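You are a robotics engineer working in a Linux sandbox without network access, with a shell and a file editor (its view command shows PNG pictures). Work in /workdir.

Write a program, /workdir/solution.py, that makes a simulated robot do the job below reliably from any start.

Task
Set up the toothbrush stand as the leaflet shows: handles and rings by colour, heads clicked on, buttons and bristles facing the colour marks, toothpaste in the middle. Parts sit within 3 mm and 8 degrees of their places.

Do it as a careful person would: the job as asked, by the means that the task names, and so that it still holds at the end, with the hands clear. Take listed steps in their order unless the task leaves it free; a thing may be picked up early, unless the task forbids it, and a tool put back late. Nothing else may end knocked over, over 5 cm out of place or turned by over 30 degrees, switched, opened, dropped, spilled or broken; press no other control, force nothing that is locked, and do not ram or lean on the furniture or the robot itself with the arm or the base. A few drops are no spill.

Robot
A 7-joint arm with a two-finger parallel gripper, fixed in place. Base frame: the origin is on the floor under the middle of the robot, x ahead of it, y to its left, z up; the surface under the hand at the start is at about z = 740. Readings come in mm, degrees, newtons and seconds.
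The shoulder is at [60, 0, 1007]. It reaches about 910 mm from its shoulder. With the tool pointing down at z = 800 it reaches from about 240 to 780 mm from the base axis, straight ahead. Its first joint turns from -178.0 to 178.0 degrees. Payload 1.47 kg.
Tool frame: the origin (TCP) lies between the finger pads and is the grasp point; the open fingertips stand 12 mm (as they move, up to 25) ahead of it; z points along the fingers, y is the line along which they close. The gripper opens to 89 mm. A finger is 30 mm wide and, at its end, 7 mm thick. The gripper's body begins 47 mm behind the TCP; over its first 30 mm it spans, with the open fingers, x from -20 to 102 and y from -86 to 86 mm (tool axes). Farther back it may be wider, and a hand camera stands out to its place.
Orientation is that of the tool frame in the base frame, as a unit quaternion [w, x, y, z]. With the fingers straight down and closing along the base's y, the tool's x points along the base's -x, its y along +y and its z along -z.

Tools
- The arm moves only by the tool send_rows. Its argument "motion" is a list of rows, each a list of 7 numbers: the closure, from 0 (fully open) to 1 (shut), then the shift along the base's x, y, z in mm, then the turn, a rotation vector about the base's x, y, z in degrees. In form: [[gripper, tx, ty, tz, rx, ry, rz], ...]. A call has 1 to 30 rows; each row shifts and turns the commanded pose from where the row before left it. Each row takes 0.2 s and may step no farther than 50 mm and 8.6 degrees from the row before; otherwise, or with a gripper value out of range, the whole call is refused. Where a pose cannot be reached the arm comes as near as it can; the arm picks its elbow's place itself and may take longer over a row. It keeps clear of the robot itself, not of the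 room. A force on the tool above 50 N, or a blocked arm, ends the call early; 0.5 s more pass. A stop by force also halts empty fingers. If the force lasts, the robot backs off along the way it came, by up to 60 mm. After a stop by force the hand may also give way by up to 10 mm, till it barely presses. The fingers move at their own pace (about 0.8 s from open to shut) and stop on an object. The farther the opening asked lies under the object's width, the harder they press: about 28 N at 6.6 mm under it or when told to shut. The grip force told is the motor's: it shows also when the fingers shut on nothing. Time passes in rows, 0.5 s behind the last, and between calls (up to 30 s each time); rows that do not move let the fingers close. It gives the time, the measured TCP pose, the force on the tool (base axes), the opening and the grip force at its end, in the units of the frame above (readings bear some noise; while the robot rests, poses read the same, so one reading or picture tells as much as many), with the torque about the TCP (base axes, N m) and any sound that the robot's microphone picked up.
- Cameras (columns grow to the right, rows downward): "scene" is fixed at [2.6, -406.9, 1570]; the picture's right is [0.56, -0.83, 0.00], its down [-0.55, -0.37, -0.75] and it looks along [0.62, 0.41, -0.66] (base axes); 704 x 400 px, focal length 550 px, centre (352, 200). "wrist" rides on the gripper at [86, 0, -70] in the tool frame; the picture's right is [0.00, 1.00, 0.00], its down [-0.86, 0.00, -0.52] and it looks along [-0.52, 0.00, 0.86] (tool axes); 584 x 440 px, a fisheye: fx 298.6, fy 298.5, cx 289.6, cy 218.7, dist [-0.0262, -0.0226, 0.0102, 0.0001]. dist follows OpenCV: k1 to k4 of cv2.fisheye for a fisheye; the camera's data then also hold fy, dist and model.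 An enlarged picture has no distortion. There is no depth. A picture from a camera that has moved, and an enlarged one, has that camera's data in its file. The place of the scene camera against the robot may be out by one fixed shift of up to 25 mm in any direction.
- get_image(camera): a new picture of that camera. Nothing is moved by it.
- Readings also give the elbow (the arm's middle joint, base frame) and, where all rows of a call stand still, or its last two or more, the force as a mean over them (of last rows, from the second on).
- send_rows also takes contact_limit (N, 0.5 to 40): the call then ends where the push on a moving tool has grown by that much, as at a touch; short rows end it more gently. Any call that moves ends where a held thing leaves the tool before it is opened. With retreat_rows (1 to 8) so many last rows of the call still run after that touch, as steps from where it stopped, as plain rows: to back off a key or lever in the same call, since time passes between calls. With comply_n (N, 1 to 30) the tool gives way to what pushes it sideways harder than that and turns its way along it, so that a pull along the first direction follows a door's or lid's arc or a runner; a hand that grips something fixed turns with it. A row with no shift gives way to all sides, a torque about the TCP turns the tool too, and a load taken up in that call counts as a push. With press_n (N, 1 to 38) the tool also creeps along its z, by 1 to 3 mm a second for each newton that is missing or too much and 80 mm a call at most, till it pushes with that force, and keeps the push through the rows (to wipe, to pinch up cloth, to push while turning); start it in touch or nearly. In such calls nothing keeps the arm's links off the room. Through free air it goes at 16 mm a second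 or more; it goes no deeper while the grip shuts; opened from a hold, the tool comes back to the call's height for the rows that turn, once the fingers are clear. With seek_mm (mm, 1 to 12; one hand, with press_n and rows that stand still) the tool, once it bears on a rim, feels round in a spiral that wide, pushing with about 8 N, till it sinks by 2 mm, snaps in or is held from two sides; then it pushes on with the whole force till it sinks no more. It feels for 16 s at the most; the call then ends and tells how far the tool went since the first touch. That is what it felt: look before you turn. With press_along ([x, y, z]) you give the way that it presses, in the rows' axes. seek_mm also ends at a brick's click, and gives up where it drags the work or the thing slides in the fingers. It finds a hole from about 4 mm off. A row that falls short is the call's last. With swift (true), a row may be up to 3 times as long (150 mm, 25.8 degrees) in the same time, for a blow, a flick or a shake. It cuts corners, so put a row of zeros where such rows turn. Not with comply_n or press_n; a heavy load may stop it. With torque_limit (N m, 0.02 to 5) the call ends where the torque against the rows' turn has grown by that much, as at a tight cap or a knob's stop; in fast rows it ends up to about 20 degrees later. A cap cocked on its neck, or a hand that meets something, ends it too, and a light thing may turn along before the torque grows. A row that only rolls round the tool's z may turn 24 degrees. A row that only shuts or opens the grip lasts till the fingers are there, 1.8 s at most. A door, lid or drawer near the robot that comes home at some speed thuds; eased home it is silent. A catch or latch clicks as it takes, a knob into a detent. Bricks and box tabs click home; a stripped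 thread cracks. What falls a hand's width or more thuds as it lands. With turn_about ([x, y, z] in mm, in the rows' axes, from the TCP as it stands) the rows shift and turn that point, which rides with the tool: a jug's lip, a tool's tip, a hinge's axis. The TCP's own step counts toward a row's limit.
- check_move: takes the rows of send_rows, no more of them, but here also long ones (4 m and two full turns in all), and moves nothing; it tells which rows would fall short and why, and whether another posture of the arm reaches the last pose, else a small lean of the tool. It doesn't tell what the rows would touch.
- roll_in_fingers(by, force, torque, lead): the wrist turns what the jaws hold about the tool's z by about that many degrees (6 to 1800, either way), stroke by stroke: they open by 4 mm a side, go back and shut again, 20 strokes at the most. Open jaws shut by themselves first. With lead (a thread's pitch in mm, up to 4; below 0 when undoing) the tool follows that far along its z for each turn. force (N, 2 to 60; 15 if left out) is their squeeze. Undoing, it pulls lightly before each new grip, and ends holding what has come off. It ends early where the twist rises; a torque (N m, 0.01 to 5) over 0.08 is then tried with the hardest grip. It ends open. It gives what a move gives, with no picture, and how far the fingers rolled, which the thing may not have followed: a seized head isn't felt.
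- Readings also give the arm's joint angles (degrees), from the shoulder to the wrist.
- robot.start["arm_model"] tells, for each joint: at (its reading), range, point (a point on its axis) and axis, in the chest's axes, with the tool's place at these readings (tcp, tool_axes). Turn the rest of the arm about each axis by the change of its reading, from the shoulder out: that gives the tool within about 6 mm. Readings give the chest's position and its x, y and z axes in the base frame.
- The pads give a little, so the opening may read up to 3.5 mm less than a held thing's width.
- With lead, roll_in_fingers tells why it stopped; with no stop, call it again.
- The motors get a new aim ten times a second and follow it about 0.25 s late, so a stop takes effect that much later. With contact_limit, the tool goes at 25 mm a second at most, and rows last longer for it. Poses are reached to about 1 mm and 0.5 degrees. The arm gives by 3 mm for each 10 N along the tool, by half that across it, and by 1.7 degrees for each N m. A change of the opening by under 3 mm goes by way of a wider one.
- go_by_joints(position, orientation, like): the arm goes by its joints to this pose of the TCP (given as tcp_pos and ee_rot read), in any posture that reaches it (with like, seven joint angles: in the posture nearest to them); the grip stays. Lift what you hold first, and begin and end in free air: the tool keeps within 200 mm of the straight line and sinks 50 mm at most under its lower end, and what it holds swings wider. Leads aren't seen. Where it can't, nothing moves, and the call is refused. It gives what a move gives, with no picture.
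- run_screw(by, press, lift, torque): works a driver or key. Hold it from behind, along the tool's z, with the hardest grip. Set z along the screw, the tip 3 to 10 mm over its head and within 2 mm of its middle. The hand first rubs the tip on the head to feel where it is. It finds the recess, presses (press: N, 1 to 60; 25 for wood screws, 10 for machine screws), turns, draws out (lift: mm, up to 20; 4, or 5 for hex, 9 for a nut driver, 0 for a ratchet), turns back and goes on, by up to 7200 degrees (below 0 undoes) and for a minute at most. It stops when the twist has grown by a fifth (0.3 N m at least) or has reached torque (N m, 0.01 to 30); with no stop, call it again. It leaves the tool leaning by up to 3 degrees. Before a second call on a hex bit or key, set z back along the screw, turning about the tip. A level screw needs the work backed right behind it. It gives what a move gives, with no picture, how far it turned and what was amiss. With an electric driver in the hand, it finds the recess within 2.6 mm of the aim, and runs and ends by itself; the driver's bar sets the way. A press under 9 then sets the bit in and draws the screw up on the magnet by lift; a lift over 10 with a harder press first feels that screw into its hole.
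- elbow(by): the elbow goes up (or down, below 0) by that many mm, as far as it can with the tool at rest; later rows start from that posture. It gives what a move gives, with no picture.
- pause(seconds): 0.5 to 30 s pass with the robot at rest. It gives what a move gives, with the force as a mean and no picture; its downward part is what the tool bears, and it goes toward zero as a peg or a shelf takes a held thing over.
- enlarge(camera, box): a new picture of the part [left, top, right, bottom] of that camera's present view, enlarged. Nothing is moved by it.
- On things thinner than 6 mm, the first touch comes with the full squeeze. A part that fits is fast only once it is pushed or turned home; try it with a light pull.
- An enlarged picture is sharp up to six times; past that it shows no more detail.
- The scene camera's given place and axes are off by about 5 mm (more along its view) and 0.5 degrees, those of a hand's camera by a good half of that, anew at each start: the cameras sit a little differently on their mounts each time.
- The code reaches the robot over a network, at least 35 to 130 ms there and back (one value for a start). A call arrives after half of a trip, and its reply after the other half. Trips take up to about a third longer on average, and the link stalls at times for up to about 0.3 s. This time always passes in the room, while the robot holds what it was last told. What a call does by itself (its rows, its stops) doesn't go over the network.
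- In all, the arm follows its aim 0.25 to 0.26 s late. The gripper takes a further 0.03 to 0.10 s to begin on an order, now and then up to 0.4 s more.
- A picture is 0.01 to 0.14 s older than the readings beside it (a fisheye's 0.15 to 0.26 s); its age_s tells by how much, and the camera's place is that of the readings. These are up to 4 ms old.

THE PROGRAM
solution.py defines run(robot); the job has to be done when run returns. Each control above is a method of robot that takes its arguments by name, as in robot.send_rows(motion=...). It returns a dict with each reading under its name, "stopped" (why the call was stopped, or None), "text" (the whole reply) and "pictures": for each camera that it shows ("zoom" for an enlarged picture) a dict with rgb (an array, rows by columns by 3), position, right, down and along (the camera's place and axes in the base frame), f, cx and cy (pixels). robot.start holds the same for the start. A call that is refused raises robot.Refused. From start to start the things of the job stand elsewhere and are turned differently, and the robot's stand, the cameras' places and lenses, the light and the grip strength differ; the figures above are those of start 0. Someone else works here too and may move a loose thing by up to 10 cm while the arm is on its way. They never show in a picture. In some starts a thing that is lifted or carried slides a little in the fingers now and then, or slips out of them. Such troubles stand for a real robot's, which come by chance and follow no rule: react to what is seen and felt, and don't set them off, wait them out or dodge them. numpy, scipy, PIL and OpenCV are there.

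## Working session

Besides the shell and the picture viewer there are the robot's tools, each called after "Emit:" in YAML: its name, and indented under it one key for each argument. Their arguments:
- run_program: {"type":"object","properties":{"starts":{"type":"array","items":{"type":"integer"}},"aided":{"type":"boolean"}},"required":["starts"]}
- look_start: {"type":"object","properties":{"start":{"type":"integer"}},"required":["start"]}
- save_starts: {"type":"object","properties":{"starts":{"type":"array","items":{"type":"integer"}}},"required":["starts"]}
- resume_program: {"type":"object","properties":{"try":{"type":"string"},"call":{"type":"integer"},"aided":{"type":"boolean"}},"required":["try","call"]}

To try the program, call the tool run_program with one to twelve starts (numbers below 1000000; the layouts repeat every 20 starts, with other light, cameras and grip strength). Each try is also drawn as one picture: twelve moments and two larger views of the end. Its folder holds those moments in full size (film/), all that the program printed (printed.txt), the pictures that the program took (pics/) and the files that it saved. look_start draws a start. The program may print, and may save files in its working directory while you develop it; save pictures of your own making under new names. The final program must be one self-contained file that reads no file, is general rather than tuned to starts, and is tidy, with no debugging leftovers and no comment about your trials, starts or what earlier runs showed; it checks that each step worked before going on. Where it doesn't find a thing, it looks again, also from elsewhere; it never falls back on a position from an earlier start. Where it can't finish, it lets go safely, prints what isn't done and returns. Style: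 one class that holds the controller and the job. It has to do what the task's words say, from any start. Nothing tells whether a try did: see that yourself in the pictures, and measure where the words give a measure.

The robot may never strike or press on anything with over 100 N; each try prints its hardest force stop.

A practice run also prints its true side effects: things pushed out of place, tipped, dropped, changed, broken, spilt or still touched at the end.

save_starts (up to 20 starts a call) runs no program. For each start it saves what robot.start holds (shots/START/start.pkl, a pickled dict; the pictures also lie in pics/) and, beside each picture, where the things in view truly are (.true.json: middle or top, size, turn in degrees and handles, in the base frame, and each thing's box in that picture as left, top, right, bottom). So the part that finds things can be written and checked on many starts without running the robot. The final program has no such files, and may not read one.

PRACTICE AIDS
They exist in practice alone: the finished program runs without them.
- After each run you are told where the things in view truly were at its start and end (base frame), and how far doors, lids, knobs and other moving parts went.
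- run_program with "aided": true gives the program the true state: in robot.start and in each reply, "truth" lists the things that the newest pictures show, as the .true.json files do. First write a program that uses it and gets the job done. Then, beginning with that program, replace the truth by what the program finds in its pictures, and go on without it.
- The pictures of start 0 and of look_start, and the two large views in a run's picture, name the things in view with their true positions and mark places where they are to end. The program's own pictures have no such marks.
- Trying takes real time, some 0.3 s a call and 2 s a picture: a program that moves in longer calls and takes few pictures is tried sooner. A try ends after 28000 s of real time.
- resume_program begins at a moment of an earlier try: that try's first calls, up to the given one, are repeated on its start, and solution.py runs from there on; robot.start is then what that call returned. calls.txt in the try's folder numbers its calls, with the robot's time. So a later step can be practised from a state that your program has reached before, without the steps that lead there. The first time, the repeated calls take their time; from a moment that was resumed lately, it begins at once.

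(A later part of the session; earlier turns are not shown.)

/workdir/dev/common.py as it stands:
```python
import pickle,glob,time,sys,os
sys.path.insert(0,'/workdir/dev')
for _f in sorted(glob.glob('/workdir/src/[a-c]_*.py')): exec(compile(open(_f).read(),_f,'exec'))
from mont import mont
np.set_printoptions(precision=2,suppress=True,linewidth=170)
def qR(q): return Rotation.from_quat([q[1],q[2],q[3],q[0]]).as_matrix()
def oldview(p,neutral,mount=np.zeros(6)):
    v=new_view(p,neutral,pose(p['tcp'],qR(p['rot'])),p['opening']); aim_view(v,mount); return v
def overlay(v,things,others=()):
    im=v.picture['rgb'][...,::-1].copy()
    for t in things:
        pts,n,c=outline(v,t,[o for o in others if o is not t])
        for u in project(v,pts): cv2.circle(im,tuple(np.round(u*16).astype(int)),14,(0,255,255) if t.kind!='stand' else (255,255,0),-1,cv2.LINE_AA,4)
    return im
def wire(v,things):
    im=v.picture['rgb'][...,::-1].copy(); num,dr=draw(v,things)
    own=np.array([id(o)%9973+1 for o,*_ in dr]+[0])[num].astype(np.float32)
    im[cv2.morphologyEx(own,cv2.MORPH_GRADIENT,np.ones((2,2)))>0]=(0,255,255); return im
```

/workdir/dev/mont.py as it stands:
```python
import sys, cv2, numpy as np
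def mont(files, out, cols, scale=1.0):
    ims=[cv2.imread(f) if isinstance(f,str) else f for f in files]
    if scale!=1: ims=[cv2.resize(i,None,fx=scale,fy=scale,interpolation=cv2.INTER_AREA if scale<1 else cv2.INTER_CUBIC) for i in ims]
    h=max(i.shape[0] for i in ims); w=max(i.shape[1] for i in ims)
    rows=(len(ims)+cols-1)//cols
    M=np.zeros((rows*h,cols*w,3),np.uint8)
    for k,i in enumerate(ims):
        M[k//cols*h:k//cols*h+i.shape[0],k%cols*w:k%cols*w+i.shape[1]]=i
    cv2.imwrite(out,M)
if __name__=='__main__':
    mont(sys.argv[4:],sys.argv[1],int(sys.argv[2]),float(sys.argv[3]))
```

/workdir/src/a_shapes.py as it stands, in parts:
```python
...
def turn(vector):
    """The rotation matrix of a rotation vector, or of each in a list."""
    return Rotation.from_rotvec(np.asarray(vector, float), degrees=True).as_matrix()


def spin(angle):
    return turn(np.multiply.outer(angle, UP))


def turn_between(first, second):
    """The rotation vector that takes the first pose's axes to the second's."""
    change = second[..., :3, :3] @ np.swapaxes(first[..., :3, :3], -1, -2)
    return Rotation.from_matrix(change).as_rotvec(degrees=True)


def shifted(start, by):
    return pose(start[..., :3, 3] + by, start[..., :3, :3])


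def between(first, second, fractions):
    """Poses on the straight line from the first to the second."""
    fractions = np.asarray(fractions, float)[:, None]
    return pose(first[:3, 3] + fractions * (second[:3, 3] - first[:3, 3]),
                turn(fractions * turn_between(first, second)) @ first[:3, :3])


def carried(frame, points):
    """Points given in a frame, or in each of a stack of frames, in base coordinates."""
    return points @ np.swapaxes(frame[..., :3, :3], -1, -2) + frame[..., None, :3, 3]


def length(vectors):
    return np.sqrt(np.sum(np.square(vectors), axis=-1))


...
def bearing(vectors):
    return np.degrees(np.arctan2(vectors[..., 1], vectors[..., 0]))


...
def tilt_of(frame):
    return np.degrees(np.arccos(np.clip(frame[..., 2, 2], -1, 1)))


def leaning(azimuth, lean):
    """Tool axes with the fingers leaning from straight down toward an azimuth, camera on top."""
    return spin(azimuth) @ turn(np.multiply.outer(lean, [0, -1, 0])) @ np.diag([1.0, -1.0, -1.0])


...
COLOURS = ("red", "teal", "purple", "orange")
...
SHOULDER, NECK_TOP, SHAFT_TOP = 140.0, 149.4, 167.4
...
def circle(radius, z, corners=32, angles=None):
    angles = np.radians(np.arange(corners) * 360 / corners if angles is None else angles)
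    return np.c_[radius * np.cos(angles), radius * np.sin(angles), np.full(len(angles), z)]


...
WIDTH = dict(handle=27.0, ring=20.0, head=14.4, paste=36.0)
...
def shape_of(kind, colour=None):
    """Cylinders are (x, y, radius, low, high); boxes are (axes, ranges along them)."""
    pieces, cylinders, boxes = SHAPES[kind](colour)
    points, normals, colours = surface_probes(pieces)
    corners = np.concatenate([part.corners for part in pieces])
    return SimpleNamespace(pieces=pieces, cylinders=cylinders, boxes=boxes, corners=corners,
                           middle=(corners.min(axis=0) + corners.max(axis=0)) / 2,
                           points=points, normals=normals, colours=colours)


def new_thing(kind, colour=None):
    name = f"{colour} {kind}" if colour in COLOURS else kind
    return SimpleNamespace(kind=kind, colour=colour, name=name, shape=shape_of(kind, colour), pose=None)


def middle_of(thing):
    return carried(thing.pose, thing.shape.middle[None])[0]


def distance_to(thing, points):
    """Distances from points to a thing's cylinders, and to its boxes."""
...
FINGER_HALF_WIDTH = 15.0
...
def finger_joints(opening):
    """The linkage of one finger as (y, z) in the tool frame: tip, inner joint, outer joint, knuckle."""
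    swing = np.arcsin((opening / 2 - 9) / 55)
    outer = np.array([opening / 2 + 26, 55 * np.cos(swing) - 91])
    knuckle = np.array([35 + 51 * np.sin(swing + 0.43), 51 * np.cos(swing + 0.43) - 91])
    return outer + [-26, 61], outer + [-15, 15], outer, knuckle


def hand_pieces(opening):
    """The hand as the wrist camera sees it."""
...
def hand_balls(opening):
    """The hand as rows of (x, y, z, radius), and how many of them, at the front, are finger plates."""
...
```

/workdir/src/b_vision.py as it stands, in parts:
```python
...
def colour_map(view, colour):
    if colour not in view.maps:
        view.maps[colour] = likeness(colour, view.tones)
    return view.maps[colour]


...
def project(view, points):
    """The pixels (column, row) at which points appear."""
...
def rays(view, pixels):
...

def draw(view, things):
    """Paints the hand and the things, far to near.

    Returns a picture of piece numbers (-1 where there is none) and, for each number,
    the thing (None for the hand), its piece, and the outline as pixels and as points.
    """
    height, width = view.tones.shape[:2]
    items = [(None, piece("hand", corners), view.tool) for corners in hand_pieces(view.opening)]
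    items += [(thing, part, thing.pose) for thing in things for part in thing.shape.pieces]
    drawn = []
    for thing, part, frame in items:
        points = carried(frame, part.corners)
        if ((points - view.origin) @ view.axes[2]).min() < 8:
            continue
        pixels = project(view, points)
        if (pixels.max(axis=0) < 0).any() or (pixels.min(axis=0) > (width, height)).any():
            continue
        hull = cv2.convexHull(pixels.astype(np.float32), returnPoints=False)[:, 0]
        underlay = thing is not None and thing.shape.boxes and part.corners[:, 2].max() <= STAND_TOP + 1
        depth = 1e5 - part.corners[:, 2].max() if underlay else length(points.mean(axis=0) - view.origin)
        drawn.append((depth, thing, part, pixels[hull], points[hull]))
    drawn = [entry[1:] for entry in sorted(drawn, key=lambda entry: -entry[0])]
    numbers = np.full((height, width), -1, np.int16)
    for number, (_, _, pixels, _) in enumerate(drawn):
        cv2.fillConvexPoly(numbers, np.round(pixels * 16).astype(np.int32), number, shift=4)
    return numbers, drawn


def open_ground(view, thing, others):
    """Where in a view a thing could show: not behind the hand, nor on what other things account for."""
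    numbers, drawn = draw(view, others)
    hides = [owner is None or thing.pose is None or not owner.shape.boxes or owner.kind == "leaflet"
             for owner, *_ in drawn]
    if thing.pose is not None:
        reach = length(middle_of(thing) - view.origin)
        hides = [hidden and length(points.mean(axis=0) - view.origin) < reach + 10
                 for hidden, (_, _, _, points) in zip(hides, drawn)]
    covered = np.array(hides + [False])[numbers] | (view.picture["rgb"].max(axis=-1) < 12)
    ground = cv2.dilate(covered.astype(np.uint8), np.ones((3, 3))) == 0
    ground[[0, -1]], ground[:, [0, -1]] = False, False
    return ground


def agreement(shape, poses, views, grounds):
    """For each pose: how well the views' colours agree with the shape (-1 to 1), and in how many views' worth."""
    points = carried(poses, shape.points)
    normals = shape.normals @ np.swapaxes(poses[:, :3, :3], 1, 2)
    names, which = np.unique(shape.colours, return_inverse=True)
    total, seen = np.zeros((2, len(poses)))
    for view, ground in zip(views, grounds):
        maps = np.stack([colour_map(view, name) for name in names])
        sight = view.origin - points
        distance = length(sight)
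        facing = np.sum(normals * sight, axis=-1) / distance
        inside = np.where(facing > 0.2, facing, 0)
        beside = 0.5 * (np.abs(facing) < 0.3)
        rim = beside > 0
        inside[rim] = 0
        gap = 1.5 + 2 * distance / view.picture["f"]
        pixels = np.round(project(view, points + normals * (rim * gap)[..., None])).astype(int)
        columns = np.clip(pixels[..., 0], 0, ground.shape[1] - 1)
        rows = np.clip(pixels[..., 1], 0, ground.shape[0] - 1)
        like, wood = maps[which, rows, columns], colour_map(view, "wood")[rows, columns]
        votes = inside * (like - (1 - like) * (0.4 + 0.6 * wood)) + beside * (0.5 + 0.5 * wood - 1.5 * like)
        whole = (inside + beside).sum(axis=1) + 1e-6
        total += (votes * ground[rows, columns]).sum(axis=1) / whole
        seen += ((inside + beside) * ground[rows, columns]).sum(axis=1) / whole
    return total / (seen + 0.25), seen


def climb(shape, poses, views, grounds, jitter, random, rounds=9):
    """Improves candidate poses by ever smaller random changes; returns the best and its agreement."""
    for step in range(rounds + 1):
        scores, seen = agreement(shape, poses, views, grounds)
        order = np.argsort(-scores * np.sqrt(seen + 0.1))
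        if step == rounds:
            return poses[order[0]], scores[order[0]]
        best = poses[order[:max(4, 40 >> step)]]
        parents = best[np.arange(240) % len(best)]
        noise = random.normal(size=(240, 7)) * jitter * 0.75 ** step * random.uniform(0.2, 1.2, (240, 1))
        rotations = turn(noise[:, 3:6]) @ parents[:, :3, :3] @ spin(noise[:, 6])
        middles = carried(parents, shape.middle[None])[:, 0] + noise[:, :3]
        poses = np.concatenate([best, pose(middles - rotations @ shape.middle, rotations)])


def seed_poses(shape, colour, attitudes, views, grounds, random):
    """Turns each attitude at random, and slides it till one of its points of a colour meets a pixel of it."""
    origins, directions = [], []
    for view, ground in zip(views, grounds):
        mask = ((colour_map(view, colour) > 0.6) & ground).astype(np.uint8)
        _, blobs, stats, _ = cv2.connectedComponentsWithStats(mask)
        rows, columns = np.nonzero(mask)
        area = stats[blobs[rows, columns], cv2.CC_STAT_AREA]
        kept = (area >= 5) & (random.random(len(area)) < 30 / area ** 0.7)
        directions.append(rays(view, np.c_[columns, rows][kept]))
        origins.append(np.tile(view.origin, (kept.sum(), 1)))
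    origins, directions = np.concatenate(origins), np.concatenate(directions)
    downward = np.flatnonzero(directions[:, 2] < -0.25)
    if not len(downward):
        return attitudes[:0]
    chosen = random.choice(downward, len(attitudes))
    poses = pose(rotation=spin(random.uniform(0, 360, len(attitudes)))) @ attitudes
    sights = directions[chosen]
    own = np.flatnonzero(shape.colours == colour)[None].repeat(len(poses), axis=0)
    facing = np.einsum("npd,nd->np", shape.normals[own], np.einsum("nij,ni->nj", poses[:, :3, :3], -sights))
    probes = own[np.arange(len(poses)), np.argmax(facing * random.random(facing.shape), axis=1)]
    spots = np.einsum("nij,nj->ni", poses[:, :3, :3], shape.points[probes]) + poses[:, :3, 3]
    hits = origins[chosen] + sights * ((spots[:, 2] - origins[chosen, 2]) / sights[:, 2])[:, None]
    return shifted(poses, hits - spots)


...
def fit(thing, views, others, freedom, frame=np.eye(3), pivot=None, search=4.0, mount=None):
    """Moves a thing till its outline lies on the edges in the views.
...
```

```bash
cd /workdir; cat > dev/t2.py <<'E'
exec(open('/workdir/dev/common.py').read())
L=pickle.load(open('runs/003_start0/log.pkl','rb'))[8:]+pickle.load(open('runs/004_start0/log.pkl','rb'))[:11]+pickle.load(open('runs/006_start0/log.pkl','rb'))[:8]
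W=L[1]
for p in L:
    if 'box' in p and p['cam']=='wrist':
        v=oldview(p,np.zeros(3)); w=oldview(dict(W,position=p['position'],right=p['right'],down=p['down'],along=p['along']),np.zeros(3))
        e=np.array([[0,292],[292,0],[584,292],[292,584.]]); u=project(w,v.origin+100*rays(v,e))
        print(np.round(p['box']),p['rgb'].shape[:2],p['f'],p['cx'],p['cy'],np.round([u[0,0],u[1,1],u[2,0],u[3,1]]),p['age_s'])
E
python dev/t2.py | head -16
```

```text
[158. 118. 409. 308.] (584, 584) 617.7 308.2 306.0 [152.  82. 414. 344.] 0.236
[236. 234. 356. 324.] (584, 584) 1366.0 258.6 -0.8 [234. 218. 358. 338.] 0.226
[168. 321. 265. 395.] (584, 584) 1376.2 702.0 -463.5 [160. 312. 266. 406.] 0.243
[242. 240. 339. 314.] (584, 584) 1702.4 286.0 -54.3 [240. 228. 340. 325.] 0.243
[224. 169. 357. 270.] (584, 584) 1265.1 287.8 289.5 [223. 151. 358. 286.] 0.249
[221. 154. 351. 252.] (584, 584) 1293.2 308.3 364.4 [220. 136. 352. 268.] 0.235
[111. 147. 461. 411.] (584, 584) 346.6 300.7 179.1 [ 85.  77. 486. 469.] 0.252
[249. 217. 347. 291.] (584, 584) 1734.6 241.8 79.0 [248. 205. 347. 303.] 0.255
[249. 150. 346. 223.] (584, 584) 1737.0 244.5 485.6 [248. 137. 347. 235.] 0.236
[142. 129. 434. 349.] (584, 584) 499.2 296.4 246.9 [131.  82. 444. 394.] 0.245
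[487.  72. 584. 146.] (584, 584) 317.1 -96.3 679.9 [352. -73. 581. 156.] 0.252
[381.  46. 478. 120.] (584, 584) 1034.9 -340.6 900.2 [375.  24. 488. 139.] 0.222
[246. 145. 344. 218.] (584, 584) 1732.3 258.0 515.0 [245. 132. 344. 230.] 0.224
[ 99. 188. 196. 262.] (584, 584) 1325.1 1013.1 257.5 [ 97. 166. 196. 284.] 0.231
[161. 208. 424. 406.] (584, 584) 511.5 284.0 92.8 [145. 165. 440. 442.] 0.227
[161. 208. 424. 406.] (584, 584) 511.5 284.0 92.8 [145. 165. 440. 442.] 0.243
```

```bash
cd /workdir; python - <<'E'
import re
s=open('src/b_vision.py').read()
a=s.index('def open_ground'); b=s.index('def agreement')
s=s[:a]+'''def open_ground(view, thing, drawing, anywhere=False):
    """Where in a view a thing could show: not behind the hand, nor where the drawing has other things."""
    numbers, drawn = drawing
    reach = np.inf if anywhere else length(middle_of(thing) - view.origin) + 10
    hides = [owner is not thing and length(points.mean(axis=0) - view.origin) < reach
             and (anywhere or owner is None or owner.kind not in ("stand", "rack"))
             for owner, _, _, points in drawn]
    covered = np.array(hides + [False])[numbers] | (view.picture["rgb"].max(axis=-1) < 12)
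    ground = cv2.dilate(covered.astype(np.uint8), np.ones((3, 3))) == 0
    ground[[0, -1]], ground[:, [0, -1]] = False, False
    return ground


'''+s[b:]
a=s.index('def climb'); b=s.index('def seed_poses')
s=s[:a]+'''def climb(shape, poses, views, grounds, jitter, random, frame=np.eye(3)):
    """Improves candidate poses by ever smaller random changes; returns the best and its agreement.

    The jitter is along and about the frame's axes, and lastly about the thing's own axis.
    """
    for step in range(9):
        scores, seen = agreement(shape, poses, views, grounds)
        best = poses[np.argsort(-scores * np.sqrt(seen + 0.1))[:max(4, 40 >> step)]]
        parents = best[np.arange(200) % len(best)]
        noise = random.normal(size=(200, 7)) * jitter * 0.72 ** step * random.uniform(0.2, 1.2, (200, 1))
        rotations = turn(noise[:, 3:6] @ frame.T) @ parents[:, :3, :3] @ spin(noise[:, 6])
        middles = carried(parents, shape.middle[None])[:, 0] + noise[:, :3] @ frame.T
        poses = np.concatenate([best, pose(middles - rotations @ shape.middle, rotations)])
    return best[0], agreement(shape, best[:1], views, grounds)[0][0]


def face_front(thing, views, grounds):
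    """Spins a handle or a head till its button or bristles lie where they show; returns how well they do."""
    colour = "white" if thing.kind == "handle" else "bristle"
    start, scores = thing.pose, []
    angles = np.arange(0, 360, 10.0)
    for angle in angles:
        thing.pose, score = start @ pose(rotation=spin(angle)), 0.0
        for view, ground in zip(views, grounds):
            numbers, drawn = draw(view, [thing], hand=False)
            front = np.array([part.colour == colour and part.weight > 1 for _, part, _, _ in drawn] + [False])
            pixel_area = (length(middle_of(thing) - view.origin) / view.picture["f"]) ** 2
            score += np.sum(colour_map(view, colour)[front[numbers] & ground] - 0.3) * pixel_area
        scores.append(score)
    thing.pose = start @ pose(rotation=spin(angles[np.argmax(scores)]))
    return max(scores)


'''+s[b:]
s=s.replace("def draw(view, things):","def draw(view, things, hand=True):").replace("for corners in hand_pieces(view.opening)]","for corners in hand_pieces(view.opening) if hand]")
open('src/b_vision.py','w').write(s)

s=open('src/a_shapes.py').read()
s=s.replace('''    return SimpleNamespace(pieces=pieces, cylinders=cylinders, boxes=boxes, corners=corners,
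                           middle=(corners.min(axis=0) + corners.max(axis=0)) / 2,
                           points=points, normals=normals, colours=colours)
''','''    middle = (corners.min(axis=0) + corners.max(axis=0)) / 2
    skin = [circle(radius, z, 6) + [x, y, 0] for x, y, radius, low, high in cylinders
            for z in np.linspace(low, high, int((high - low) / 14) + 2)]
    return SimpleNamespace(pieces=pieces, cylinders=cylinders, boxes=boxes, corners=corners, middle=middle,
                           reach=length(corners - middle).max() + 60 * (kind == "leaflet"),
                           skin=np.concatenate(skin or [corners]), points=points, normals=normals, colours=colours)
''')
s=s.replace('''    name = f"{colour} {kind}" if colour in COLOURS else kind
    return SimpleNamespace(kind=kind, colour=colour, name=name, shape=shape_of(kind, colour), pose=None)
''','''    """A thing's host is what it sits on; a lost thing's pose is only where it was last seen."""
    name = f"{colour} {kind}" if colour in COLOURS else kind
    return SimpleNamespace(kind=kind, colour=colour, name=name, shape=shape_of(kind, colour),
                           pose=None, host=None, lost=True)
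''')
open('src/a_shapes.py','w').write(s)
E
cat > src/c_plans.py <<'E'
# --------------------------------------------------------------------------- grasps and clearances

# Ways to grip a standing and a lying part: the fingers' lean from its axis, how far above its foot
# their lowest corner is, how far its axis lies ahead of that corner, and a cost.
STANDING_GRIPS = dict(handle=((30, 100, 7, 0), (18, 100, 10.5, 0.1), (45, 100, 2, 0.2), (60, 100, -3, 0.8)),
                      ring=((15, 2, 8, 0), (25, 2, 4, 0.1), (35, 2, 1.7, 0.4), (45, 2, 0, 1.2)),
                      head=((20, 2.5, 5.6, 0), (30, 2.5, 2.7, 0.1), (40, 2.5, 0.8, 0.3), (50, 2.5, -0.5, 1.2)),
                      paste=((30, 88, 7, 0), (45, 84, 2, 0), (60, 84, -3, 0.2), (75, 84, -8, 0.5)))
LYING_GRIPS = dict(handle=((60, 40, 3.5, 0), (50, 38, 7.5, 0.2), (70, 40, -1, 0.3), (90, 42, -11, 0.5)),
                   ring=((88, 1.5, -7, 0), (78, 1.5, -2, 0)),
                   head=((60, 2.5, 10, 0), (50, 2.5, 14.3, 0.2), (88, 2.5, -4, 0.5)),
                   paste=((60, 60, 1, 0), (50, 60, 5, 0.1), (75, 60, -6, 0.2), (90, 60, -14, 0.5)))
# How deep a part goes onto or into its host, and over how much of that it is a close fit.
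DEPTH = dict(handle=30.0, ring=SHAFT_TOP - SHOULDER, head=SHAFT_TOP - NECK_TOP, paste=26.0)
FIT_DEPTH = dict(DEPTH, ring=NECK_TOP - SHOULDER)
APPROACH = dict(handle=80.0, ring=50.0, head=85.0, paste=80.0)
PICK_GAP, RELEASE_GAP, LIFT_GAP = 14.0, 10.0, 12.0
LEAST_GAP, TRAVEL_GAP = 3.5, 28.0


def lying(part):
    return tilt_of(part.pose) > 45


def grasps_of(part):
    """Tool poses in the part's own frame, and their costs."""
    if lying(part):
        grips, azimuths = LYING_GRIPS[part.kind], [bearing(-part.pose[2, :3])]
    else:
        grips, azimuths = STANDING_GRIPS[part.kind], np.arange(0, 360, 10.0)
    azimuth, lean, low, ahead, cost = np.array([(azimuth, *grip) for grip in grips for azimuth in azimuths]).T
    rotations = leaning(azimuth, lean)
    corners = np.einsum("nij,nj->ni", spin(azimuth), np.c_[-ahead, 0 * low, low])
    tip = finger_joints(WIDTH[part.kind])[0][1]
    return pose(corners - rotations @ [-FINGER_HALF_WIDTH, 0, tip], rotations), cost


def drawn_back(tools, distance):
    return shifted(tools, -distance * tools[..., :3, 2])


def gaps_of(points, radii, things, table, slack=0.0, hosts=()):
    """For each set of balls, the least gap to the table and the things.

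    The slack is added where a ball may come close: to flat supports, and to the hosts.
    """
    radii, slack = (np.broadcast_to(each, points.shape[:-1]) for each in (radii, slack))
    gaps = np.minimum(points[..., 2] - table - radii + slack, 60)
    for thing in things:
        near = length(points - middle_of(thing)) - radii < thing.shape.reach + 60
        if near.any():
            round_parts, flat_parts = distance_to(thing, points[near])
            round_parts += slack[near] * any(thing is host for host in hosts)
            gaps[near] = np.minimum(gaps[near], np.minimum(round_parts, flat_parts + slack[near]) - radii[near])
    return gaps.min(axis=-1)


def hand_gaps(tools, opening, things, table, hosts=None):
    """With hosts given, the finger plates are at work and may come close to them and to the table."""
    balls, plates = hand_balls(opening)
    slack = 9.0 * (np.arange(len(balls)) < plates) * (hosts is not None)
    return gaps_of(carried(tools, balls[:, :3]), balls[:, 3], things, table, slack, hosts or ())


def strain_of(joints, reached):
    """The cost of postures: near the end of the reach or of the roll, or with the wrist nearly straight."""
    cost = (joints[:, 6] / 130) ** 4 + (np.maximum(0, 35 - joints[:, 5]) / 22) ** 2
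    cost += (np.maximum(0, 60 - joints[:, 3]) / 22) ** 2 + (np.maximum(0, joints[:, 3] - 155) / 15) ** 2
    return np.where(reached & (joints[:, 5] > 12), cost, np.inf)


def crowding_of(gaps, wanted=18.0, least=LEAST_GAP):
    return np.where(gaps > least, 3 * (np.maximum(0, wanted - gaps) / (wanted - least)) ** 2, np.inf)


def paced(path, gaps):
    """Picks one pose a row from a fine path: slow near things and at both ends."""
    steps = length(np.diff(path[:, :3, 3], axis=0))
    turns = length(turn_between(path[:-1], path[1:]))
    done = np.cumsum(steps + 4 * turns)
    speeds = np.minimum(5 + 0.7 * np.maximum(gaps[1:], 0), np.sqrt(50 + 22 * np.minimum(done, done[-1] - done)))
    times = np.r_[0, np.cumsum(np.maximum(steps, 6 * turns) / np.minimum(speeds, 45) + 1e-9)]
    marks = np.interp(np.linspace(0, times[-1], int(times[-1]) + 2)[1:], times, np.arange(len(path)))
    lower = np.minimum(marks.astype(int), len(path) - 2)
    return np.concatenate([between(path[index], path[index + 1], [mark - index]) for index, mark in zip(lower, marks)])


def straight(first, second, step):
    """Poses from the first (left out) to the second, at most a step apart."""
    span = max(length(second[:3, 3] - first[:3, 3]), 6 * length(turn_between(first, second)))
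    return between(first, second, np.linspace(0, 1, int(span / step) + 2)[1:])


E
sed -i 's/\[a-c\]_/[a-d]_/' dev/common.py
```

```text
(no output)
```

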